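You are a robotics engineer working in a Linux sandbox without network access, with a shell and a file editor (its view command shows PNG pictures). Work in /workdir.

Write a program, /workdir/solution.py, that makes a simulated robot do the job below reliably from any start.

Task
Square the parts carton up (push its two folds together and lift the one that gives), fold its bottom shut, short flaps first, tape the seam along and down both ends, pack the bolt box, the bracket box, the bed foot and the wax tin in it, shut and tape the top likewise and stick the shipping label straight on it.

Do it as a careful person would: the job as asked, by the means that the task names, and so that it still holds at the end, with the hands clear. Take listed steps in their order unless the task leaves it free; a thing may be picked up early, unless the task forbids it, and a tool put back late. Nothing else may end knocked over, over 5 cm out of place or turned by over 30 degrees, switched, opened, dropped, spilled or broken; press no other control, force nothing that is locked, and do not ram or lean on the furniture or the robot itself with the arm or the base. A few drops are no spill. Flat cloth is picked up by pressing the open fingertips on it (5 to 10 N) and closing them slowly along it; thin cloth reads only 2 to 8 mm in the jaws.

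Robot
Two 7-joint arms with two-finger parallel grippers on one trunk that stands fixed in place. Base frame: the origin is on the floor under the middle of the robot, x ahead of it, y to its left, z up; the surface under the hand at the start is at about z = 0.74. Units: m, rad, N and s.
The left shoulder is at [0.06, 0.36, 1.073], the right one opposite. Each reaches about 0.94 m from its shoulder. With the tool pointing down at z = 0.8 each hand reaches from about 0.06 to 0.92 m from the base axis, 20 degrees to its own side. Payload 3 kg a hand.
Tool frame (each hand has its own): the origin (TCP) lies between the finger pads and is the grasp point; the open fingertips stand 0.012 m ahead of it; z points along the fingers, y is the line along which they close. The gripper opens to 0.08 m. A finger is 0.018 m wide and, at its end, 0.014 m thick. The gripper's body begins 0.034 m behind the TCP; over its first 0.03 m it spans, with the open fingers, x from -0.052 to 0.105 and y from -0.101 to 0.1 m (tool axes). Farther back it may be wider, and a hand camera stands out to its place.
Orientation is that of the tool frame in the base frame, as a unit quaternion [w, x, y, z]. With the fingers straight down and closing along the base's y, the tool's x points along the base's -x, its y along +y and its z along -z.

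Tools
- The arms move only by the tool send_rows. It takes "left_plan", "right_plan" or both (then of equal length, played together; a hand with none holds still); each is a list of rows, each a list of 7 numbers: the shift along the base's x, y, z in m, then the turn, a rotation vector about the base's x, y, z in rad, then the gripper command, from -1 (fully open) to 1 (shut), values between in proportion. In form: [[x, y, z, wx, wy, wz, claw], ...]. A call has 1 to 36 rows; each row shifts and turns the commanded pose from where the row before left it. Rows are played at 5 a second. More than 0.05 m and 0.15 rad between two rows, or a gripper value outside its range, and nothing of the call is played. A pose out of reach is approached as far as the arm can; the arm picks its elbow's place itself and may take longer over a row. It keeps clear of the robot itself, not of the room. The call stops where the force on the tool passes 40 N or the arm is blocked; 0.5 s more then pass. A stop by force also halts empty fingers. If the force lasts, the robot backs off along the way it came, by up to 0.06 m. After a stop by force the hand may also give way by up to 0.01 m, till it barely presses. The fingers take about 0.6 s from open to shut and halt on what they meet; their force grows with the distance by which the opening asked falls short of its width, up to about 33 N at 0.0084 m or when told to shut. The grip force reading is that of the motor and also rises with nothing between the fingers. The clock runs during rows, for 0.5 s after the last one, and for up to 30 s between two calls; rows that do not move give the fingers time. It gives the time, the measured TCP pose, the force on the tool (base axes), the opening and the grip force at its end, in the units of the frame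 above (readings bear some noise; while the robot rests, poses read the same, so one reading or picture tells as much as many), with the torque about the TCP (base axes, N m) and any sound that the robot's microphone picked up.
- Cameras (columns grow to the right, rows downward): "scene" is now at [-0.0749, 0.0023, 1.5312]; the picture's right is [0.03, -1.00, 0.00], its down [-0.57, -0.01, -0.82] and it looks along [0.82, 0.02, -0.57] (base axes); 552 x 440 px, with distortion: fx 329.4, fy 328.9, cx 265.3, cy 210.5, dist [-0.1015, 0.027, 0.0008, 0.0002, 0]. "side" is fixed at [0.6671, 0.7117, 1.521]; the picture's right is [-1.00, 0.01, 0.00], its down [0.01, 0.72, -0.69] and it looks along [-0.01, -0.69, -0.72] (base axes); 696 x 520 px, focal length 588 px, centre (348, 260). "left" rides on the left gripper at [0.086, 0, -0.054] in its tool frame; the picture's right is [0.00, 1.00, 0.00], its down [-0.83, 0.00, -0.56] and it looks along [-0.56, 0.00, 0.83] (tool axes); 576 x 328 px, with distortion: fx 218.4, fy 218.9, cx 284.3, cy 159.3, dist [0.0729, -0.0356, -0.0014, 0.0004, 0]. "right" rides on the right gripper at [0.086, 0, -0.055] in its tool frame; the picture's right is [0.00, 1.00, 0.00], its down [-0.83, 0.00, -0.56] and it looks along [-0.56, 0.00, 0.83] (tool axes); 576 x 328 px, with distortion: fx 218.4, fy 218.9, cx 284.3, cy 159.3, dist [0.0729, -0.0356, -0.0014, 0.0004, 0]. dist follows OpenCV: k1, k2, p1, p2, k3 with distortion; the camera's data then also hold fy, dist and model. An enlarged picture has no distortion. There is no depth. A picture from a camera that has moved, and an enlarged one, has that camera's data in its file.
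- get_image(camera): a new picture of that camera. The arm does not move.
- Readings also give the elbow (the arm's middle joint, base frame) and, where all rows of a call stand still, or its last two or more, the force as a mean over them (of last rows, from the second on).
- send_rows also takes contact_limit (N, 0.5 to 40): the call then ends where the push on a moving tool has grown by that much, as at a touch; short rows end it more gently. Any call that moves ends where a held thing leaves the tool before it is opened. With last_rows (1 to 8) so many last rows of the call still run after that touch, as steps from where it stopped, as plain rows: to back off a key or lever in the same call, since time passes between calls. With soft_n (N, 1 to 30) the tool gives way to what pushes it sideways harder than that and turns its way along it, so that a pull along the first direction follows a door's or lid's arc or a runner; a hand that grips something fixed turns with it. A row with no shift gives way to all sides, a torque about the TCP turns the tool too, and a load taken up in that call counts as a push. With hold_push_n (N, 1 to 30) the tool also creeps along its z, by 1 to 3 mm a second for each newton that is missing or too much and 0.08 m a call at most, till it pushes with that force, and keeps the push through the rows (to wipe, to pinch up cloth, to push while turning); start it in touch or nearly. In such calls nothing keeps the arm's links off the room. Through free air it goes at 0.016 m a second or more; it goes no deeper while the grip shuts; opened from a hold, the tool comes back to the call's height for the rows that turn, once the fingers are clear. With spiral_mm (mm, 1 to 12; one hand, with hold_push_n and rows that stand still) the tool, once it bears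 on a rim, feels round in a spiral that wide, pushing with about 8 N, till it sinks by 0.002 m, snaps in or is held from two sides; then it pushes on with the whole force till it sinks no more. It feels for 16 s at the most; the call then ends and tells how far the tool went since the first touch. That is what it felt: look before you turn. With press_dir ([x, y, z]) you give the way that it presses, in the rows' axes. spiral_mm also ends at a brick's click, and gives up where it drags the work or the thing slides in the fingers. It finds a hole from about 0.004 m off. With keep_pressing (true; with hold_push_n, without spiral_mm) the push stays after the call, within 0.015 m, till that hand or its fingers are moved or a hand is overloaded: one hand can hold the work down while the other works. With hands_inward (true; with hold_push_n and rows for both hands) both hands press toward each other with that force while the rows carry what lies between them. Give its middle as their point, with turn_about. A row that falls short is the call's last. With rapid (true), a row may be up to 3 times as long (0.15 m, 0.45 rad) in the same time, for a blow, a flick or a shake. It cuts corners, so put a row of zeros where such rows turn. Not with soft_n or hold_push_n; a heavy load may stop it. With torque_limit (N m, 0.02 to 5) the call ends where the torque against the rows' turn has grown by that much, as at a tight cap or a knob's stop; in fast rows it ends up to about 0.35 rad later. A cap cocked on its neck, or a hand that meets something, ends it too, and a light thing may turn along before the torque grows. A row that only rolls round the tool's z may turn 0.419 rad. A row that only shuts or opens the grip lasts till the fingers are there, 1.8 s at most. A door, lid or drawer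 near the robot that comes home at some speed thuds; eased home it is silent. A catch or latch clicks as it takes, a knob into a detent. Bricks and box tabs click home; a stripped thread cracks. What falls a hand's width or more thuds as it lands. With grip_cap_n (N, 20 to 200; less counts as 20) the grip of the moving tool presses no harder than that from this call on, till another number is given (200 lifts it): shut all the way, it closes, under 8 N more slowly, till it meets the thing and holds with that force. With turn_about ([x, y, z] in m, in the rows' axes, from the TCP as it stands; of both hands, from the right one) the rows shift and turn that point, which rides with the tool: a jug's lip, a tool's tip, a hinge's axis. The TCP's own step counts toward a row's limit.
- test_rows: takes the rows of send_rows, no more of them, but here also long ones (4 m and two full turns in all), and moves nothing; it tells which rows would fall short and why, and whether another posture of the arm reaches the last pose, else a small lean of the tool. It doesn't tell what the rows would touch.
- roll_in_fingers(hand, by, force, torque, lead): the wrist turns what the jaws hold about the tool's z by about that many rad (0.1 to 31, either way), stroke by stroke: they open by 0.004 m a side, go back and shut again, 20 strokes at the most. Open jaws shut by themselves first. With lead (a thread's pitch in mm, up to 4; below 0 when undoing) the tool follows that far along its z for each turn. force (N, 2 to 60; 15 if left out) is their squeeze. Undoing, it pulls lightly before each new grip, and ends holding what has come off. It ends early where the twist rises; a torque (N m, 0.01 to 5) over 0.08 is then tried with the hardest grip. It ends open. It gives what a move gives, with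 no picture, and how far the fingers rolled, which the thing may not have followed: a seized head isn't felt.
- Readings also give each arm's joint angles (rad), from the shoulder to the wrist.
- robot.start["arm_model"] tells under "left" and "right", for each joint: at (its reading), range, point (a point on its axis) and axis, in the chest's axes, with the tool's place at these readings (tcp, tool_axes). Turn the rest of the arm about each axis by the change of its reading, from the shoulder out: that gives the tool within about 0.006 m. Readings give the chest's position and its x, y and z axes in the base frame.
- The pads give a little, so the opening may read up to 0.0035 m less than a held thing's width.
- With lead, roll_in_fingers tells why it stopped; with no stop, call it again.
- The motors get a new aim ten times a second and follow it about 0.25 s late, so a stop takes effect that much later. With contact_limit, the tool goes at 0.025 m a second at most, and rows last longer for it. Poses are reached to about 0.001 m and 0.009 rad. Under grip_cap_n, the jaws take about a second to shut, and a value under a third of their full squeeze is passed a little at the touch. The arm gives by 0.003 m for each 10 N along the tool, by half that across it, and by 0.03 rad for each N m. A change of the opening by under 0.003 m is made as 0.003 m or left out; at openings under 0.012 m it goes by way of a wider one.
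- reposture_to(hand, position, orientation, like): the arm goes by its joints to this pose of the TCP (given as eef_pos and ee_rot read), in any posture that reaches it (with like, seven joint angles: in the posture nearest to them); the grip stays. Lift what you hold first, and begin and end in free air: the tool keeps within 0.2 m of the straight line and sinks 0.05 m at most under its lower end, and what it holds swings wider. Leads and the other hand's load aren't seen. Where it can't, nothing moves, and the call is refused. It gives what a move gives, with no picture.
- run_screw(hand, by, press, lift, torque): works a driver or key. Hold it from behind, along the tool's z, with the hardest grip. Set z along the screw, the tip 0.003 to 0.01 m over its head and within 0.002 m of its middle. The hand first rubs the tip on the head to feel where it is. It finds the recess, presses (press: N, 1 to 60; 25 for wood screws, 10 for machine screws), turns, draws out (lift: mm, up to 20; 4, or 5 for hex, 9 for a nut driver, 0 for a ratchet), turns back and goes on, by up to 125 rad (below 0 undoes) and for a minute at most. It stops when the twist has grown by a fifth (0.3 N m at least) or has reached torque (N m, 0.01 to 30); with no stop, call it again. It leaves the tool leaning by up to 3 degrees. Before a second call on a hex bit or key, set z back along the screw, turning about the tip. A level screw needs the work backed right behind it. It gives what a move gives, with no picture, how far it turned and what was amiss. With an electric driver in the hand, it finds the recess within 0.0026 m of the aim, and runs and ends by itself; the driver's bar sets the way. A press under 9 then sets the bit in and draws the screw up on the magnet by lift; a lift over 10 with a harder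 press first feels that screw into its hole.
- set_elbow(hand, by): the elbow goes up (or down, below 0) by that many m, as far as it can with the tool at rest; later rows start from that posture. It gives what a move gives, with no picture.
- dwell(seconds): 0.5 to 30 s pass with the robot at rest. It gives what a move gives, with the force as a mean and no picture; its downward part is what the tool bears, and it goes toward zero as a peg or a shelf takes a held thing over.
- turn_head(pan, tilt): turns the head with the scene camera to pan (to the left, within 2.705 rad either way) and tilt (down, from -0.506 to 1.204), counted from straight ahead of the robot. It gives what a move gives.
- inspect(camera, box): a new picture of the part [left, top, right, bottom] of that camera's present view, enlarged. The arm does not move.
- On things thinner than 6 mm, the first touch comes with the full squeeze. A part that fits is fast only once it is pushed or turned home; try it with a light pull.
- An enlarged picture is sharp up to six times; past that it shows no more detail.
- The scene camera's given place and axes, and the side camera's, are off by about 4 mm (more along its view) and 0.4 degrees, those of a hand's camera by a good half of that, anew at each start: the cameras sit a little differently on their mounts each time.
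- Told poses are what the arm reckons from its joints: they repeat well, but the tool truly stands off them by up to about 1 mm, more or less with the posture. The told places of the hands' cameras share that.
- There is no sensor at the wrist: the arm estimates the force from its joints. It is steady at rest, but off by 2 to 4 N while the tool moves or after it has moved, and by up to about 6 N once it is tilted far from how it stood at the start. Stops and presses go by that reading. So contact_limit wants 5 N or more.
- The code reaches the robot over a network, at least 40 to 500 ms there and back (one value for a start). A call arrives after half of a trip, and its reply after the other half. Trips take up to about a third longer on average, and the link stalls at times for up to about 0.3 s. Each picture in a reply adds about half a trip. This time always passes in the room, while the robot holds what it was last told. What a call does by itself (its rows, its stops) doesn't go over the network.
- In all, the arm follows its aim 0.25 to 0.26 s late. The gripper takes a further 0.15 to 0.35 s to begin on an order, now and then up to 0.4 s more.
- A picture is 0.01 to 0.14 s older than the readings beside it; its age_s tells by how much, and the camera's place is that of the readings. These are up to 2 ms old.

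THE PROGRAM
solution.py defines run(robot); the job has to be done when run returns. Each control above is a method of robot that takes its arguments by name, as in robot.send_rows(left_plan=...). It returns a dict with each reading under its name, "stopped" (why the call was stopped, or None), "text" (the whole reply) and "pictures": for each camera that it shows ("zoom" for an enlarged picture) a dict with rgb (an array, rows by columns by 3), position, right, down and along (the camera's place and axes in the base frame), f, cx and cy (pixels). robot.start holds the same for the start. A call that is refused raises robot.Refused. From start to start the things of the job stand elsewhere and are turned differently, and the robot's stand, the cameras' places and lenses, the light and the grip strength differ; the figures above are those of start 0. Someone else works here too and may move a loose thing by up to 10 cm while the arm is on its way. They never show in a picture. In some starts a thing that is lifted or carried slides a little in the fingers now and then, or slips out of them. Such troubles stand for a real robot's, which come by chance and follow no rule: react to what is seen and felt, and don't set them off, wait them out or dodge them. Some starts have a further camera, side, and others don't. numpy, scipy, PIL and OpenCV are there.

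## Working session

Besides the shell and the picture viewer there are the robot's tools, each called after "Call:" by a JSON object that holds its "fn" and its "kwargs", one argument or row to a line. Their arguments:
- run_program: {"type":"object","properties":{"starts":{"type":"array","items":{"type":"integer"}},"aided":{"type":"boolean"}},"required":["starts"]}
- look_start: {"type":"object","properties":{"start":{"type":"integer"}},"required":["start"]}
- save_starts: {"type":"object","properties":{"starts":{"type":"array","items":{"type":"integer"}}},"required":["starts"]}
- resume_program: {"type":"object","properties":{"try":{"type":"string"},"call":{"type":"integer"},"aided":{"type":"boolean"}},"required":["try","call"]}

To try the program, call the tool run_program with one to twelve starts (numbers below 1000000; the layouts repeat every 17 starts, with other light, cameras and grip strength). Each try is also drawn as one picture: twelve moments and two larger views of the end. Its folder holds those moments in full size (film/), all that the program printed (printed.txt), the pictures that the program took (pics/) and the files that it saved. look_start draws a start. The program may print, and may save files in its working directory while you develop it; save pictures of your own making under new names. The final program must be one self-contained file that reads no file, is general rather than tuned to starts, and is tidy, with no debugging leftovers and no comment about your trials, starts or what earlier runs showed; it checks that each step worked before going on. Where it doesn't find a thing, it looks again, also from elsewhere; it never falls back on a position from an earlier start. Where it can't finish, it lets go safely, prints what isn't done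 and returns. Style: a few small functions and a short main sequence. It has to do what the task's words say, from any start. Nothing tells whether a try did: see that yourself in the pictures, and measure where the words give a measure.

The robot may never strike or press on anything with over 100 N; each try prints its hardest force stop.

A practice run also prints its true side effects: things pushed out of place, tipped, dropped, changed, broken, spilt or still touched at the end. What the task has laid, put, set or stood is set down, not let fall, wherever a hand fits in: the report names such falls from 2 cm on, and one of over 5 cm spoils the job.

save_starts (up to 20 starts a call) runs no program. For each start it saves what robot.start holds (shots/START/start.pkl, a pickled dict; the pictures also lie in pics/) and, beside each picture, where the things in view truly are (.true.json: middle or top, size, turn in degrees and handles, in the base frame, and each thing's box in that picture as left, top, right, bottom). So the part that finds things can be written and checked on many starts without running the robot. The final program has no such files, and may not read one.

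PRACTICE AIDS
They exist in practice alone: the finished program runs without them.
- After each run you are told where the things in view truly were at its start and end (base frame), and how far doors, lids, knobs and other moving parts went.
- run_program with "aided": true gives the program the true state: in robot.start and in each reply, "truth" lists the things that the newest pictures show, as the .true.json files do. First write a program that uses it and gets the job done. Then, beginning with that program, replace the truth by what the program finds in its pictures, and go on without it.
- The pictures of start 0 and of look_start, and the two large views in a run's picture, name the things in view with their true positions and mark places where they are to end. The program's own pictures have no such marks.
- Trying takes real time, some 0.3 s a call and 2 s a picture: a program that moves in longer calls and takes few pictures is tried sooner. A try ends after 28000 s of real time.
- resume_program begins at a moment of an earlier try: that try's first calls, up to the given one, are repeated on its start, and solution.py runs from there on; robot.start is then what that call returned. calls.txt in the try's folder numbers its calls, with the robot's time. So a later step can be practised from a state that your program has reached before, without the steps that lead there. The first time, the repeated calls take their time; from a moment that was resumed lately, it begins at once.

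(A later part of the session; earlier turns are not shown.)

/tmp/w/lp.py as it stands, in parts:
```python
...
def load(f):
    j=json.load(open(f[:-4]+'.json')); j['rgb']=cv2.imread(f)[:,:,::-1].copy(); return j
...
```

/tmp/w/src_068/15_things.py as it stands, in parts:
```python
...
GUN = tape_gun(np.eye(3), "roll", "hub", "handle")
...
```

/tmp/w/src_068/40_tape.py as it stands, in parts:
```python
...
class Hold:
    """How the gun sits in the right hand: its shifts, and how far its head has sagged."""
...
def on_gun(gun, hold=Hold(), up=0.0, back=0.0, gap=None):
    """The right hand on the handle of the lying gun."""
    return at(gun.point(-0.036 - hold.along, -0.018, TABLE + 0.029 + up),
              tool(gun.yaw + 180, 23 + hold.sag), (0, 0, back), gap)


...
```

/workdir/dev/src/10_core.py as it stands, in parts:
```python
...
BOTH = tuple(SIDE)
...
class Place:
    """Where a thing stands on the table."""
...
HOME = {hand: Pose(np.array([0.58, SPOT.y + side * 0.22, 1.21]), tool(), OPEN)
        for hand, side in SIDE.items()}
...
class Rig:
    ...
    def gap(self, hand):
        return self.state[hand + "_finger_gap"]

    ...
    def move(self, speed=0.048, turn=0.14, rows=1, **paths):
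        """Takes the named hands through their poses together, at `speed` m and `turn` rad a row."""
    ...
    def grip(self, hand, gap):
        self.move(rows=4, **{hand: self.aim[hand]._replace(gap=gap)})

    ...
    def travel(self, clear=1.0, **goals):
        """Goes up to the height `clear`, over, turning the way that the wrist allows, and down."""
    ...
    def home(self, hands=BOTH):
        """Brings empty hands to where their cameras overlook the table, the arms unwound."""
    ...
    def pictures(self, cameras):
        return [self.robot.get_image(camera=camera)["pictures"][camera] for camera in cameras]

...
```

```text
truly, at the end (base frame, m): parts carton middle [0.658, 0.16, 0.866], turned -45.0 degrees; bolt box middle [0.656, 0.502, 0.756], turned -43.0 degrees; parts carton inside top [0.712, 0.215, 0.911], turned -45.0 degrees; bracket box middle [0.848, -0.452, 0.757], turned 146.0 degrees; bed foot middle [0.652, 0.374, 0.758], turned -129.0 degrees; wax tin middle [0.749, -0.496, 0.752], turned 57.0 degrees; shipping label middle [0.906, 0.235, 0.815], turned -83.0 degrees; parts carton left bottom flap middle [0.661, 0.264, 0.913], turned to 90.0 degrees (shut 90.0, open 0.0); parts carton front bottom flap middle [0.685, 0.188, 0.917], turned to 90.3 degrees (shut 90.0, open 0.0); parts carton back bottom flap middle [0.744, 0.238, 0.917], turned to 90.3 degrees (shut 90.0, open 0.0); parts carton left wall middle [0.635, 0.292, 0.866], turned to 87.6 degrees (shut 90.0, open 0.0); parts carton right bottom flap middle [0.768, 0.162, 0.909], turned to 96.8 degrees (shut 90.0, open 0.0); parts carton back wall middle [0.771, 0.265, 0.866], turned to 92.4 degrees (shut 90.0, open 0.0); parts carton right wall middle [0.794, 0.134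, 0.866], turned to 87.6 degrees (shut 90.0, open 0.0); parts carton left top flap middle [0.635, 0.292, 0.782], turned to 0.0 degrees (shut 90.0, open 0.0)
truly, parts that move: parts carton right bottom flap turns from 90 (shut) to 0 (open) degrees: -0 at the start, -0 to 170.1 on the way, 96.8 at the end; parts carton back bottom flap turns from 90 (shut) to 0 (open) degrees: 0 at the start, -2.4 to 90.5 on the way, 90.3 at the end; parts carton left bottom flap turns from 90 (shut) to 0 (open) degrees: 0 at the start, 0 to 156.9 on the way, 90 at the end; parts carton back wall turns from 90 (shut) to 0 (open) degrees: 178 at the start, 45 to 178 on the way, 92.4 at the end; parts carton left wall turns from 90 (shut) to 0 (open) degrees: 2 at the start, 2 to 135.1 on the way, 87.6 at the end; parts carton front bottom flap turns from 90 (shut) to 0 (open) degrees: 0 at the start, -1.4 to 90.4 on the way, 90.3 at the end; parts carton back top flap turns from 90 (shut) to 0 (open) degrees: 0 at the start, -0.2 to 6.9 on the way, 0.9 at the end; parts carton left top flap turns from 90 (shut) to 0 (open) degrees: 0 at the start, 0 to 0 on the way, 0 at the end
Stopped: a thing that is needed stays out of sight or reach. Not done: tape the bottom; turn the carton over; open its top; pack the bolt box; pack the bracket box; pack the bed foot; pack the wax tin; fold the top shut; tape the top; stick the label on

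start 240: the program ran to its end; ended at 744 s after 346 calls; force stops 0; side effects: none; picture: runs/071_start240/film.png
truly, at the start (base frame, m): parts carton middle [0.674, 0.247, 0.742], turned -91.0 degrees; bolt box middle [0.626, 0.468, 0.756], turned 110.0 degrees; parts carton inside top [0.63, 0.248, 0.818], turned -91.0 degrees; bracket box middle [0.912, -0.375, 0.757], turned -137.0 degrees; bed foot middle [0.733, 0.545, 0.758], turned 10.0 degrees; wax tin middle [0.68, -0.401, 0.752], turned -62.0 degrees; shipping label middle [0.856, 0.38, 0.815], turned -90.0 degrees; red tape gun middle [0.764, -0.221, 0.769], turned 10.0 degrees; parts carton right wall middle [0.67, 0.062, 0.744], turned to 2.0 degrees (shut 90.0, open 0.0); parts carton right bottom flap middle [0.585, 0.064, 0.744], turned to -0.0 degrees (shut 90.0, open 0.0); parts carton right top flap middle [0.755, 0.06, 0.744], turned to -0.0 degrees (shut 90.0, open 0.0); parts carton back wall middle [0.671, 0.097, 0.751], turned to 178.0 degrees (shut 90.0, open 0.0); parts carton back bottom flap middle [0.582, 0.099, 0.751], turned to 0.0 degrees (shut 90.0, open 0.0); parts carton back top flap middle [0.759, 0.095, 0.751], turned to 0.0 degrees (shut 90.0, open 0.0)
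truly, at the end (base frame, m): parts carton middle [0.606, -0.014, 0.792], turned 135.0 degrees; bolt box middle [0.678, 0.063, 0.759], turned 45.0 degrees; parts carton inside top [0.66, 0.041, 0.748], turned 135.0 degrees; bracket box middle [0.681, 0.064, 0.792], turned -134.0 degrees; bed foot middle [0.624, 0.011, 0.761], turned -19.0 degrees; wax tin middle [0.624, 0.01, 0.792], turned -77.0 degrees; shipping label middle [0.637, 0.013, 0.845], turned -134.0 degrees; parts carton right top flap middle [0.607, 0.096, 0.836], turned to 94.7 degrees (shut 90.0, open 0.0); parts carton front top flap middle [0.633, 0.013, 0.843], turned to 90.3 degrees (shut 90.0, open 0.0); parts carton back top flap middle [0.683, 0.073, 0.843], turned to 90.3 degrees (shut 90.0, open 0.0); parts carton left top flap middle [0.709, -0.01, 0.838], turned to 91.5 degrees (shut 90.0, open 0.0); parts carton right wall middle [0.579, 0.122, 0.792], turned to 87.5 degrees (shut 90.0, open 0.0)
truly, parts that move: parts carton right wall turns from 90 (shut) to 0 (open) degrees: 2 at the start, 2 to 87.5 on the way, 87.5 at the end; parts carton right bottom flap turns from 90 (shut) to 0 (open) degrees: -0 at the start, -0 to 168.9 on the way, 92.5 at the end; parts carton right top flap turns from 90 (shut) to 0 (open) degrees: -0 at the start, -77.4 to 165.7 on the way, 94.7 at the end; parts carton back wall turns from 90 (shut) to 0 (open) degrees: 178 at the start, 45 to 178 on the way, 92.5 at the end; parts carton back bottom flap turns from 90 (shut) to 0 (open) degrees: 0 at the start, -2.2 to 90.5 on the way, 90 at the end; parts carton back top flap turns from 90 (shut) to 0 (open) degrees: 0 at the start, -114.5 to 90.4 on the way, 90.3 at the end; parts carton left wall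 turns from 90 (shut) to 0 (open) degrees: 2 at the start, 2 to 135.1 on the way, 87.5 at the end; parts carton left bottom flap turns from 90 (shut) to 0 (open) degrees: 0 at the start, 0 to 158.2 on the way, 89.7 at the end
The carton is packed, taped and labelled.

start 241: the program ran to its end; ended at 619 s after 230 calls; force stops 0; side effects: none; picture: runs/071_start241/film.png
truly, at the start (base frame, m): parts carton middle [0.715, 0.095, 0.742], turned -90.0 degrees; bolt box middle [0.756, 0.483, 0.756], turned 42.0 degrees; parts carton inside top [0.67, 0.095, 0.818], turned -90.0 degrees; bracket box middle [0.839, -0.41, 0.757], turned 16.0 degrees; bed foot middle [0.892, 0.223, 0.758], turned 115.0 degrees; wax tin middle [0.715, -0.484, 0.752], turned 119.0 degrees; shipping label middle [0.856, 0.33, 0.815], turned -90.0 degrees; parts carton back bottom flap middle [0.626, -0.055, 0.751], turned to 0.0 degrees (shut 90.0, open 0.0); parts carton back wall middle [0.715, -0.055, 0.751], turned to 178.0 degrees (shut 90.0, open 0.0); red tape gun middle [0.764, -0.271, 0.769], turned 10.0 degrees; parts carton back top flap middle [0.804, -0.055, 0.751], turned to 0.0 degrees (shut 90.0, open 0.0); parts carton front bottom flap middle [0.626, 0.095, 0.742], turned to 0.0 degrees (shut 90.0, open 0.0); parts carton left bottom flap middle [0.63, 0.13, 0.748], turned to 0.0 degrees (shut 90.0, open 0.0)
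truly, at the end (base frame, m): parts carton middle [0.59, -0.074, 0.866], turned -44.0 degrees; bolt box middle [0.756, 0.483, 0.756], turned 42.0 degrees; parts carton inside top [0.643, -0.019, 0.911], turned -44.0 degrees; bracket box middle [0.839, -0.41, 0.757], turned 16.0 degrees; bed foot middle [0.665, 0.34, 0.758], turned 158.0 degrees; wax tin middle [0.715, -0.484, 0.752], turned 119.0 degrees; shipping label middle [0.856, 0.33, 0.815], turned -90.0 degrees; parts carton front bottom flap middle [0.616, -0.047, 0.917], turned to 90.2 degrees (shut 90.0, open 0.0); parts carton right bottom flap middle [0.7, -0.072, 0.908], turned to 97.2 degrees (shut 90.0, open 0.0); parts carton back bottom flap middle [0.675, 0.004, 0.917], turned to 90.3 degrees (shut 90.0, open 0.0); parts carton left bottom flap middle [0.592, 0.029, 0.913], turned to 91.0 degrees (shut 90.0, open 0.0); parts carton right wall middle [0.726, -0.099, 0.866], turned to 87.5 degrees (shut 90.0, open 0.0); parts carton left wall middle [0.565, 0.056, 0.866], turned to 87.5 degrees (shut 90.0, open 0.0); parts carton back wall middle [0.701, 0.031, 0.866], turned to 92.5 degrees (shut 90.0, open 0.0); parts carton front top flap middle [0.59, -0.074, 0.778], turned to 0.8 degrees (shut 90.0, open 0.0)
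truly, parts that move: parts carton back bottom flap turns from 90 (shut) to 0 (open) degrees: 0 at the start, -2.4 to 90.5 on the way, 90.3 at the end; parts carton back wall turns from 90 (shut) to 0 (open) degrees: 178 at the start, 45 to 178 on the way, 92.5 at the end; parts carton back top flap turns from 90 (shut) to 0 (open) degrees: 0 at the start, -1.4 to 7.1 on the way, -0.5 at the end; parts carton front bottom flap turns from 90 (shut) to 0 (open) degrees: 0 at the start, -1.5 to 90.4 on the way, 90.2 at the end; parts carton left bottom flap turns from 90 (shut) to 0 (open) degrees: 0 at the start, 0 to 158.2 on the way, 91 at the end; parts carton left wall turns from 90 (shut) to 0 (open) degrees: 2 at the start, 2 to 135.1 on the way, 87.5 at the end; parts carton left top flap turns from 90 (shut) to 0 (open) degrees: 0 at the start, 0 to 0 on the way, 0 at the end; parts carton front top flap turns from 90 (shut) to 0 (open) degrees: 0 at the start, -1.3 to 9.3 on the way, 0.8 at the end
Stopped: a thing that is needed stays out of sight or reach. Not done: tape the bottom; turn the carton over; open its top; pack the bolt box; pack the bracket box; pack the bed foot; pack the wax tin; fold the top shut; tape the top; stick the label on
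```

View /workdir/runs/071_start233/film.png

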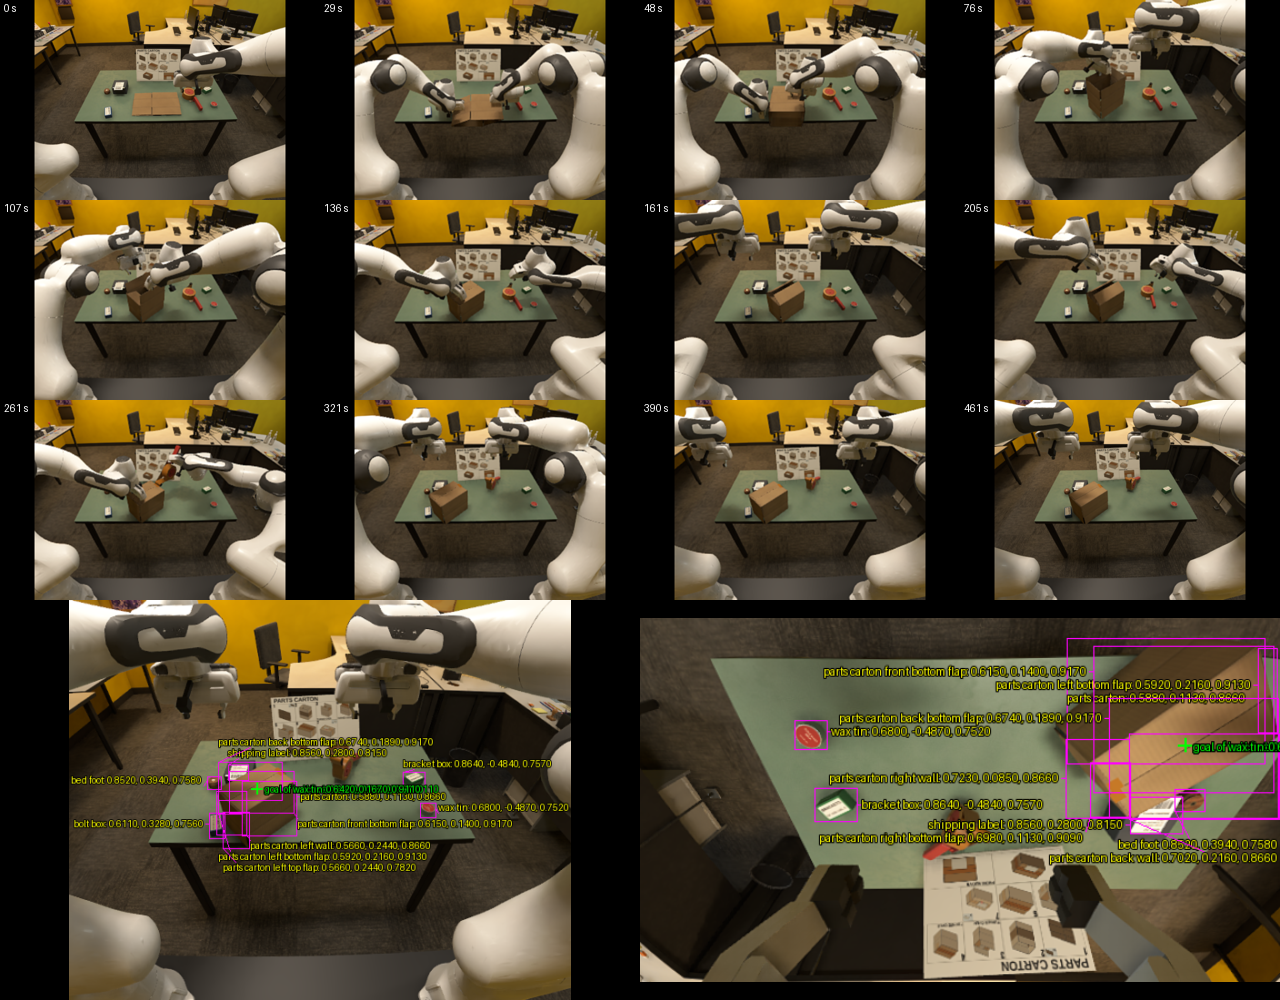

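```bash
cd /workdir; for s in 233 239 241; do echo $s; awk '$1>=60 && $1<=175' runs/071_start$s/calls.txt | awk '{k=substr($4,1,3); if (k=="sen") printf "%d ",$2; else printf "%s:%s[%d] ", $1, k, $2}'; echo; ls runs/071_start$s/pics | grep png | tr '\n' ' ' | sed 's/.png//g; s/_left/L/g; s/_right/R/g'; echo; ls runs/071_start$s/film | tr '\n' ' '; echo; done
```

```text
233
60:rep[135] 137 62:get[137] 139 141 65:dwe[142] 66:get[142] 145 146 148 149 151 153 154 160 75:rep[164] 76:rep[168] 77:get[168] 78:get[168] 79:rep[173] 174 176 177 178 84:rep[183] 185 86:get[185] 187 190 89:dwe[191] 90:get[191] 194 196 198 199 201 203 205 211 99:rep[215] 100:rep[218] 101:get[218] 102:get[218] 103:rep[224] 225 226 227 228 108:rep[233] 234 110:get[234] 236 238 113:dwe[240] 114:get[240] 246 116:dwe[247] 117:get[248] 251 119:dwe[252] 120:get[252] 254 255 256 258 261 126:set[262] 265 266 268 269 271 273 274 278 135:rep[282] 136:rep[285] 137:get[285] 138:get[286] 289 140:get[289] 141:get[290] 295 143:get[295] 144:get[295] 305 310 311 316 149:get[316] 150:get[317] 321 152:get[321] 153:get[321] 327 155:get[327] 156:get[327] 338 341 343 348 161:get[348] 162:get[349] 352 164:get[352] 165:get[352] 358 167:get[358] 168:get[358] 368 372 374 379 173:get[379] 174:get[379] 383 
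000L 000R 000_scene 000_side 002L 003R 006L 007R 013L 014R 022L 023R 038L 039R 051L 052R 060L 061R 070L 071R 081R 085R 099L 100R 110R 114R 128L 129R 138R 142R 146R 149R 168L 169R 172L 173R 175L 176R 182L 183R 185L 187R 189L 190R 196L 197R 199L 200R 202L 203R 209L 210R 212L 213R 216L 217R 223L 224R 226L 227R 229L 230R 236L 237R 239L 240R 242L 243R 
00_0s.png 01_29s.png 02_48s.png 03_76s.png 04_107s.png 05_136s.png 06_161s.png 07_205s.png 08_261s.png 09_321s.png 10_390s.png 11_461s.png 
239
60:rep[133] 135 62:get[135] 137 140 65:dwe[142] 66:get[142] 148 68:dwe[149] 69:get[150] 153 71:dwe[155] 72:get[155] 156 157 158 160 163 78:set[164] 166 80:set[168] 170 82:set[171] 83:dwe[173] 84:get[173] 174 175 177 182 89:set[184] 185 186 189 197 199 199 200 201 203 206 207 210 212 103:dwe[213] 104:get[213] 216 106:set[218] 224 229 109:rep[233] 110:rep[236] 111:get[236] 112:get[236] 241 114:get[241] 115:get[241] 247 117:get[247] 118:get[247] 258 260 261 265 269 124:get[269] 125:get[270] 274 127:get[274] 128:get[274] 279 130:get[279] 131:get[279] 286 133:get[286] 288 290 294 301 307 310 311 318 142:rep[320] 143:get[321] 144:get[321] 325 146:get[325] 147:get[325] 328 149:get[329] 150:get[329] 334 152:get[334] 153:get[334] 340 155:get[340] 156:get[340] 351 356 359 364 161:get[364] 162:get[364] 369 164:get[369] 165:get[369] 374 167:get[375] 168:get[375] 381 170:get[381] 171:get[381] 389 173:get[389] 174:get[389] 402 
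000L 000R 000_scene 000_side 002L 003R 006L 007R 013L 014R 022L 023R 038L 039R 051L 052R 060L 061R 070L 071R 081R 086R 090R 093R 107R 131R 140L 141R 143L 144R 146L 147R 154L 155R 158L 159R 161L 162R 164R 176L 177R 180L 181R 183L 184R 186L 187R 189L 190R 196L 197R 199L 200R 203L 204R 206L 207R 209L 210R 216L 217R 219L 220R 223L 224R 226L 227R 229L 230R 236L 237R 239L 240R 243L 244R 246L 247R 249L 250R 256L 257R 259L 260R 262L 263R 266L 267R 269L 270R 277L 278R 280L 281R 283L 284R 286L 287R 289L 290R 
00_0s.png 01_27s.png 02_52s.png 03_79s.png 04_111s.png 05_141s.png 06_190s.png 07_237s.png 08_307s.png 09_402s.png 10_503s.png 11_599s.png 
241
60:get[144] 61:get[144] 151 155 64:dwe[158] 160 165 67:get[166] 68:get[166] 69:rep[172] 174 176 177 178 74:rep[183] 185 76:get[185] 188 190 79:dwe[192] 80:get[192] 199 82:dwe[200] 83:get[201] 204 85:dwe[206] 86:get[206] 208 209 212 214 91:set[216] 218 93:set[220] 223 95:set[224] 96:dwe[226] 97:get[226] 228 229 231 237 102:set[238] 240 241 244 252 254 255 257 261 262 265 267 114:dwe[268] 115:get[269] 272 117:set[274] 282 284 286 289 295 123:rep[299] 124:rep[303] 125:get[304] 126:get[304] 309 128:get[309] 129:get[310] 315 131:get[316] 132:get[316] 323 134:get[323] 135:get[324] 331 137:get[332] 138:get[332] 343 350 353 358 143:get[358] 144:get[359] 363 146:get[363] 147:get[364] 369 149:get[370] 150:get[370] 376 152:get[377] 153:get[377] 385 155:get[385] 156:get[386] 398 404 406 411 161:get[412] 162:get[412] 417 164:get[417] 165:get[418] 424 167:get[424] 168:get[425] 432 170:get[432] 171:get[433] 441 173:get[442] 174:get[442] 455 
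000L 000R 000_scene 000_side 002L 003R 006L 007R 013L 015R 018L 021L 032L 033R 041L 042R 058L 059R 071L 072R 080L 081R 089L 090R 100R 104R 108R 111R 124R 145R 157L 158R 160L 161R 164L 165R 167L 168R 170L 171R 178L 179R 181L 182R 185L 186R 188L 189R 191L 192R 198L 199R 201L 202R 205L 206R 208L 209R 211L 212R 218L 219R 221L 222R 225L 226R 228L 229R 231L 232R 238L 239R 241L 242R 244L 246R 248L 249R 251L 252R 259L 260R 262L 263R 265L 266R 269L 270R 272L 273R 
00_0s.png 01_31s.png 02_59s.png 03_83s.png 04_108s.png 05_144s.png 06_199s.png 07_253s.png 08_316s.png 09_398s.png 10_510s.png 11_619s.png 
```

```bash
cd /workdir; cat > /tmp/w/sheet.py <<'E'
import sys,glob,cv2,numpy as np
T=[]
for a in sys.argv[2:]:
    r,n=a.split(':')
    for k in n.split(','):
        f=glob.glob(f'/workdir/runs/{r}/pics/{int(k):03d}_*.png')[0]
        im=cv2.resize(cv2.imread(f),(432,246),interpolation=cv2.INTER_AREA); cv2.putText(im,r[-3:]+':'+k,(5,20),0,0.6,(0,255,255),2); T.append(im)
c=int(sys.argv[1])
while len(T)%c: T.append(0*T[0])
cv2.imwrite('/tmp/a.png',np.vstack([np.hstack(T[i:i+c]) for i in range(0,len(T),c)]))
E
python3 /tmp/w/sheet.py 3 071_start233:85,142,146,149,169,176 071_start239:90,107,131,141,144,164 071_start241:108,124,145,158,161,165
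```

```text
(no output)
```

View /tmp/a.png

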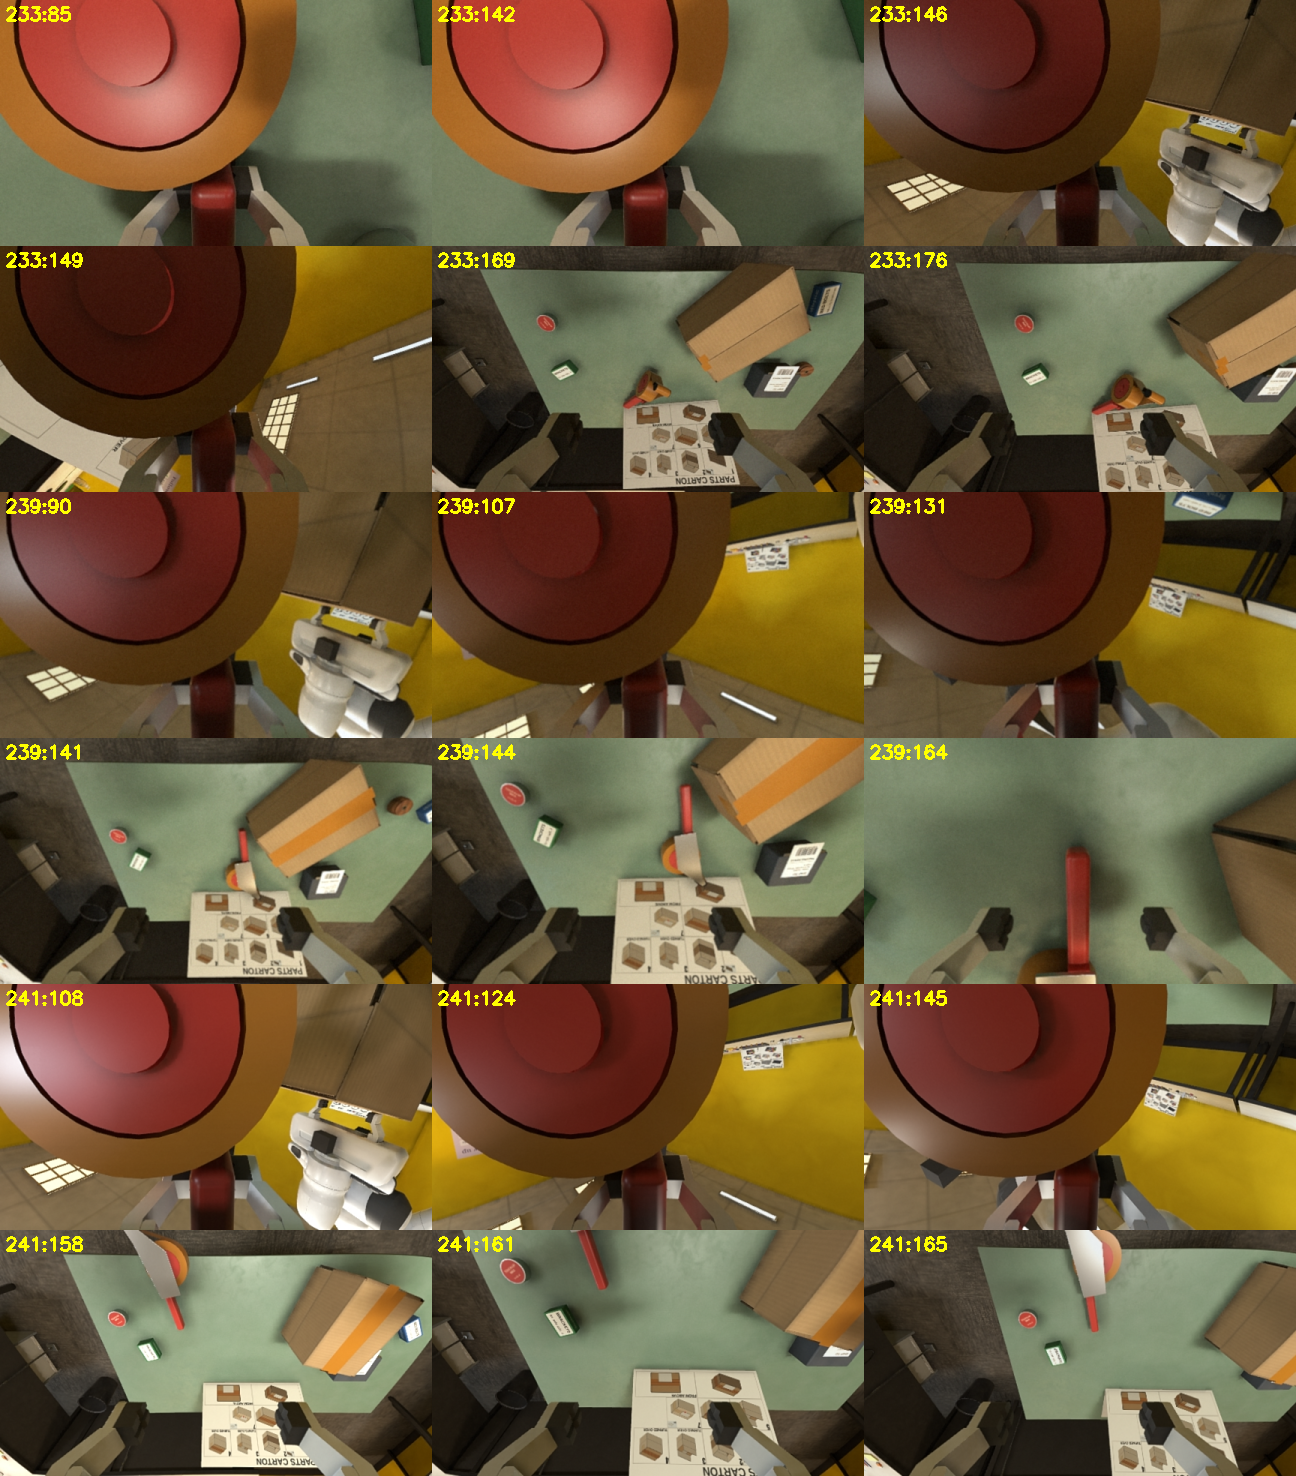

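```bash
cd /workdir; python3 - <<'E'
import cv2,numpy as np
T=[]
for r,fs in (('239',['07_237s','08_307s','09_402s']),('241',['07_253s','08_316s','11_619s'])):
    for f in fs:
        im=cv2.imread(f'runs/071_start{r}/film/{f}.png'); im=cv2.resize(im[90:400,80:480],None,fx=1.08,fy=1.08); cv2.putText(im,r+' '+f,(5,20),0,0.6,(0,255,255),2); T.append(im)
cv2.imwrite('/tmp/b.png',np.vstack([np.hstack(T[:3]),np.hstack(T[3:])]))
E
python3 /tmp/w/sheet.py 3 071_start239:155,162,177,181,187,190; grep -n "^11[0-9] \|^12[0-6] " runs/071_start241/calls.txt | cut -d: -f2 | tr '\n' ';'
```

```text
110 261.0 s send_rows;111 262.5 s send_rows;112 265.3 s send_rows;113 267.2 s send_rows;114 268.8 s dwell;115 269.2 s get_image;116 272.7 s send_rows;117 274.1 s set_elbow;118 282.3 s send_rows;119 284.4 s send_rows;120 286.4 s send_rows;121 289.1 s send_rows;122 295.9 s send_rows;123 299.9 s reposture_to;124 303.6 s reposture_to;125 304.0 s get_image;126 304.5 s get_image;
```

View /tmp/b.png

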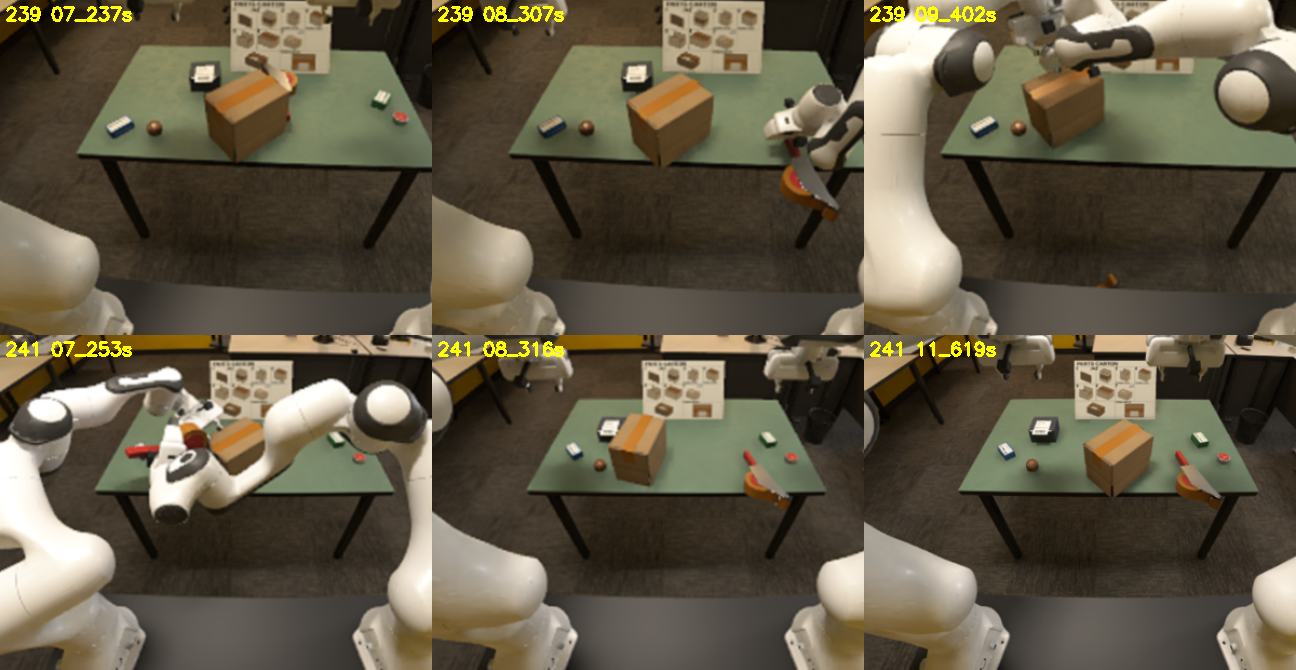

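View /tmp/a.png

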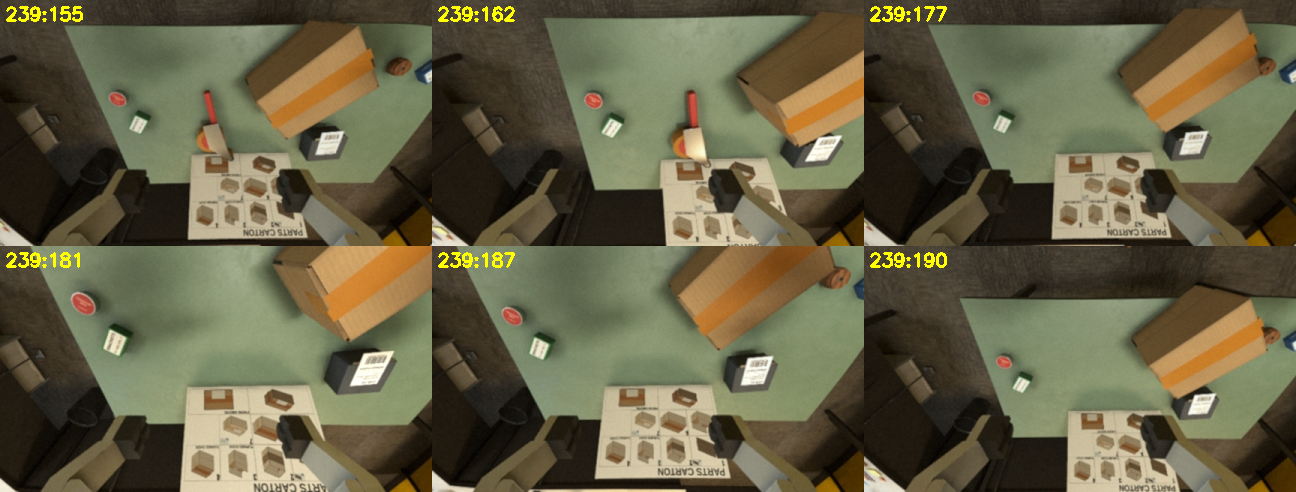

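```bash
cd /workdir; grep -h "STOP" runs/0[4-6]*/log.txt | grep -i -v "force on\|short of" | cut -c1-190 | sed 's/call [0-9]* //' | sort | uniq -c | sort -rn | head -30; echo; grep -l "STOP.*\(slip\|left the\|no longer\)" runs/0[4-6]*/log.txt | tr '\n' ' '; for s in 230 234 240; do echo; awk '$1>=95 && $1<=130' runs/071_start$s/calls.txt | awk '{k=substr($4,1,3); if (k=="sen") printf "%.1f ",$2-t; else printf "%s ", k; t=$2}'; done
```

```text
      2 !  STOP carry 1086 stopped in row 1 (left hand): the held thing left the tool; the commanded pose is now the measured one
      1 !  STOP tape 1266 stopped in row 5 (right hand): the held thing left the tool; the commanded pose is now the measured one
      1 !  STOP rub_down 1205 stopped in row 3 (left hand): the held thing left the tool; the commanded pose is now the measured one
      1 !  STOP put_gun_back 933 stopped in row 24 (right hand): the held thing left the tool; the commanded pose is now the measured one
      1 !  STOP prepare 1939 stopped in row 2 (left hand): the held thing left the tool; the commanded pose is now the measured one
      1 !  STOP lift_gun 936 stopped in row 5 (right hand): the held thing left the tool; the commanded pose is now the measured one
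      1 !  STOP lift_gun 936 stopped in row 10 (right hand): the held thing left the tool; the commanded pose is now the measured one
      1 !  STOP lift_gun 934 stopped in row 8 (right hand): the held thing left the tool; the commanded pose is now the measured one
      1 !  STOP lift_gun 934 stopped in row 18 (right hand): the held thing left the tool; the commanded pose is now the measured one
      1 !  STOP lift_gun 864 stopped in row 8 (right hand): the held thing left the tool; the commanded pose is now the measured one
      1 !  STOP lift_gun 864 stopped in row 23 (right hand): the held thing left the tool; the commanded pose is now the measured one
      1 !  STOP lift_gun 864 stopped in row 17 (right hand): the held thing left the tool; the commanded pose is now the measured one
      1 !  STOP lift_gun 817 stopped in row 5 (right hand): the held thing left the tool; the commanded pose is now the measured one
      1 !  STOP lift_gun 817 stopped in row 1 (right hand): the held thing left the tool; the commanded pose is now the measured one
      1 !  STOP lay_tape 914 stopped in row 19 (left hand): the held thing left the tool; the commanded pose is now the measured one
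      1 !  STOP lay_tape 909 stopped in row 7 (right hand): the held thing left the tool; the commanded pose is now the measured one
      1 !  STOP lay_tape 906 stopped in row 1 (right hand): the held thing left the tool; the commanded pose is now the measured one
      1 !  STOP lay_tape 860 stopped in row 4 (right hand): the held thing left the tool; the commanded pose is now the measured one
      1 !  STOP hang_and_lay 1276 stopped in row 6 (right hand): the held thing left the tool; the commanded pose is now the measured one
      1 !  STOP hang_and_lay 1164 stopped in row 9 (right hand): the held thing left the tool; the commanded pose is now the measured one
      1 !  STOP finish 1673 stopped in row 1 (right hand): the held thing left the tool; the commanded pose is now the measured one
      1 !  STOP finish 1526 stopped in row 6 (right hand): the held thing left the tool; the commanded pose is now the measured one
      1 !  STOP carry 701 stopped in row 7 (right hand): the held thing left the tool; the commanded pose is now the measured one
      1 !  STOP carry 1178 stopped in row 1 (left hand): the held thing left the tool; the commanded pose is now the measured one
      1 !  STOP carry 1174 stopped in row 8 (left hand): the held thing left the tool; the commanded pose is now the measured one
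      1 !  STOP carry 1174 stopped in row 12 (left hand): the held thing left the tool; the commanded pose is now the measured one
      1 !  STOP carry 1173 stopped in row 2 (right hand): the held thing left the tool; the commanded pose is now the measured one
      1 !  STOP carry 1086 stopped in row 7 (left hand): the held thing left the tool; the commanded pose is now the measured one
      1 !  STOP carry 1086 stopped in row 6 (right hand): the held thing left the tool; the commanded pose is now the measured one
      1 !  STOP carry 1086 stopped in row 12 (left hand): the held thing left the tool; the commanded pose is now the measured one

runs/047_start10/log.txt runs/052_start22/log.txt runs/052_start30/log.txt runs/052_start31/log.txt runs/052_start32/log.txt runs/054_start30/log.txt runs/055_start17/log.txt runs/058_start30/log.txt runs/058_start31/log.txt runs/058_start34/log.txt runs/058_start35/log.txt runs/058_start36/log.txt runs/058_start38/log.txt runs/058_start39/log.txt runs/062_start42/log.txt runs/062_start50/log.txt runs/062_start52/log.txt runs/064_start61/log.txt runs/064_start62/log.txt runs/066_start212/log.txt 
190.6 set dwe get 1.0 2.0 5.4 set 1.4 0.8 3.2 8.0 1.4 0.8 0.8 0.8 2.2 2.8 1.2 2.5 1.8 dwe get 3.1 set 7.8 2.0 1.8 2.9 5.8 rep rep get get 5.0 get 
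set dwe get 1.4 2.2 5.5 set 1.6 1.0 3.4 8.0 1.4 0.9 1.0 1.0 2.4 2.9 1.4 3.0 1.8 dwe get 3.5 set 8.0 2.0 2.0 2.3 6.0 rep rep get get 5.6 get get 
set 2.5 set dwe get 1.2 0.9 2.1 5.4 set 1.5 0.9 3.3 7.9 1.3 0.9 1.0 0.9 0.9 0.9 2.3 2.9 1.4 2.8 1.7 dwe get 3.2 set 7.9 1.9 2.1 2.3 6.0 rep rep 
```

```bash
cd /workdir; cat > dev/t32.py <<'E'

FIRST=0; LAST=0
def snap(rig,tag):
    P=rig.pictures(['scene','side','right']); log(tag,'gap',rig.gap('right'),TRUTH.get(GUN.name))
def prepare(job):
    rig=job.rig; rest=Place(0.764,-0.271,10); hold=Hold()
    snap(rig,'after path')
    rig.move(right=on_gun(rest, hold), speed=0.008); snap(rig,'down')
    rig.grip("right", 0.06); snap(rig,'open')
    rig.move(right=[on_gun(rest, hold, back=0.07), on_gun(rest, up=0.2)], speed=0.03); snap(rig,'back')
    rig.travel(**{hand: HOME[hand] for hand in BOTH}); snap(rig,'home')
    rig.home(); snap(rig,'unwound')
E
dev/mk t32.py
```

```text
(no output)
```

Call:
{"fn": "resume_program", "kwargs": {
  "try": "071_start241",
  "call": 118,
  "aided": true
}}

```text
start 241: the program ran to its end; ended at 316 s after 25 calls; force stops 0; side effects: none; picture: runs/072_start241/film.png
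truly, at the start (base frame, m): parts carton middle [0.715, 0.095, 0.742], turned -90.0 degrees; bolt box middle [0.756, 0.483, 0.756], turned 42.0 degrees; parts carton inside top [0.67, 0.095, 0.818], turned -90.0 degrees; bracket box middle [0.839, -0.41, 0.757], turned 16.0 degrees; bed foot middle [0.892, 0.223, 0.758], turned 115.0 degrees; wax tin middle [0.715, -0.484, 0.752], turned 119.0 degrees; shipping label middle [0.856, 0.33, 0.815], turned -90.0 degrees; parts carton back bottom flap middle [0.626, -0.055, 0.751], turned to 0.0 degrees (shut 90.0, open 0.0); parts carton back wall middle [0.715, -0.055, 0.751], turned to 178.0 degrees (shut 90.0, open 0.0); red tape gun middle [0.764, -0.271, 0.769], turned 10.0 degrees; parts carton back top flap middle [0.804, -0.055, 0.751], turned to 0.0 degrees (shut 90.0, open 0.0); parts carton front bottom flap middle [0.626, 0.095, 0.742], turned to 0.0 degrees (shut 90.0, open 0.0); parts carton left bottom flap middle [0.63, 0.13, 0.748], turned to 0.0 degrees (shut 90.0, open 0.0)
truly, at the end (base frame, m): parts carton middle [0.672, 0.091, 0.866], turned -13.0 degrees; bolt box middle [0.756, 0.483, 0.756], turned 42.0 degrees; parts carton inside top [0.69, 0.166, 0.911], turned -13.0 degrees; bracket box middle [0.839, -0.41, 0.757], turned 16.0 degrees; bed foot middle [0.665, 0.34, 0.758], turned 158.0 degrees; wax tin middle [0.715, -0.484, 0.752], turned 119.0 degrees; shipping label middle [0.856, 0.33, 0.815], turned -90.0 degrees; parts carton left bottom flap middle [0.621, 0.181, 0.912], turned to 91.5 degrees (shut 90.0, open 0.0); parts carton back bottom flap middle [0.705, 0.202, 0.917], turned to 90.5 degrees (shut 90.0, open 0.0); parts carton front bottom flap middle [0.681, 0.128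, 0.917], turned to 90.3 degrees (shut 90.0, open 0.0); parts carton left wall middle [0.584, 0.191, 0.866], turned to 87.5 degrees (shut 90.0, open 0.0); parts carton back wall middle [0.714, 0.239, 0.866], turned to 92.5 degrees (shut 90.0, open 0.0); parts carton right bottom flap middle [0.765, 0.149, 0.908], turned to 97.2 degrees (shut 90.0, open 0.0); parts carton right wall middle [0.802, 0.139, 0.866], turned to 87.5 degrees (shut 90.0, open 0.0); parts carton left top flap middle [0.584, 0.191, 0.782], turned to 0.0 degrees (shut 90.0, open 0.0)
truly, parts that move: parts carton back bottom flap turns from 90 (shut) to 0 (open) degrees: 0 at the start, -2.4 to 90.5 on the way, 90.5 at the end; parts carton back wall turns from 90 (shut) to 0 (open) degrees: 178 at the start, 45 to 178 on the way, 92.5 at the end; parts carton back top flap turns from 90 (shut) to 0 (open) degrees: 0 at the start, 0 to 1.7 on the way, 1.4 at the end; parts carton front bottom flap turns from 90 (shut) to 0 (open) degrees: 0 at the start, -1.5 to 90.4 on the way, 90.3 at the end; parts carton left bottom flap turns from 90 (shut) to 0 (open) degrees: 0 at the start, 0 to 158.2 on the way, 91.5 at the end; parts carton left wall turns from 90 (shut) to 0 (open) degrees: 2 at the start, 2 to 135.1 on the way, 87.5 at the end; parts carton left top flap turns from 90 (shut) to 0 (open) degrees: 0 at the start, 0 to 0 on the way, 0 at the end; parts carton front top flap turns from 90 (shut) to 0 (open) degrees: 0 at the start, 0 to 1.5 on the way, 0.4 at the end
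```

```bash
cd /workdir; cut -c1-200 runs/072_start241/log.txt; python3 - <<'E'
import pickle,glob,cv2,numpy as np
T=[]
for f in sorted(glob.glob('/workdir/runs/072_start241/L*.pkl'))[:6]:
    P=pickle.load(open(f,'rb'))[0]
    T.append(cv2.resize(P['side']['rgb'][:,:,::-1],(432,323),interpolation=cv2.INTER_AREA))
cv2.imwrite('/tmp/a.png',np.vstack([np.hstack(T[:3]),np.hstack(T[3:])]))
E
```

```text
282.3 #3 L01 * x0.693 y0.165 ya-13 DN lo90 sh92
after path gap 0.0219 {'name': 'red tape gun', 'centre': [0.592, -0.299, 0.784], 'size': [0.307, 0.125, 0.058], 'yaw': -171.0, 'tilt': 162, 'foot_top_z': [0.71, 0.859], 'handles': [[0.683, -0.301, 0.8
.286.0 #4 prepare r F2,0,12 e-1,2,4 g21.7 r0.05
286.0 #7 L02 * x0.693 y0.165 ya-13 DN lo90 sh92 | red tape gun 0.585,-0.302,0.773 y-170 t176
down gap 0.0217 {'name': 'red tape gun', 'centre': [0.585, -0.302, 0.773], 'size': [0.307, 0.125, 0.058], 'yaw': -170.0, 'tilt': 176, 'foot_top_z': [0.731, 0.814], 'handles': [[0.68, -0.303, 0.78]]}
.289.9 #8 prepare/gr r F1,-1,1 e1,0,-1 g60.0
289.9 #11 L03 * x0.693 y0.165 ya-13 DN lo90 sh92 | red tape gun 0.591,-0.302,0.767 y-170 t176
open gap 0.06 {'name': 'red tape gun', 'centre': [0.591, -0.302, 0.767], 'size': [0.307, 0.125, 0.058], 'yaw': -170.0, 'tilt': 176, 'foot_top_z': [0.727, 0.808], 'handles': [[0.686, -0.302, 0.761]]}
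294.2 #15 L04 * x0.693 y0.165 ya-13 DN lo90 sh92
back gap 0.06 {'name': 'red tape gun', 'centre': [0.591, -0.302, 0.767], 'size': [0.307, 0.125, 0.058], 'yaw': -170.0, 'tilt': 176, 'foot_top_z': [0.727, 0.808], 'handles': [[0.686, -0.302, 0.761]]}
302.7 #19 L05 * x0.693 y0.165 ya-13 DN lo90 sh94
home gap 0.08 None
314.1 #25 L06 * x0.693 y0.165 ya-13 DN lo90 sh94
unwound gap 0.08 None
DONE t=314
```

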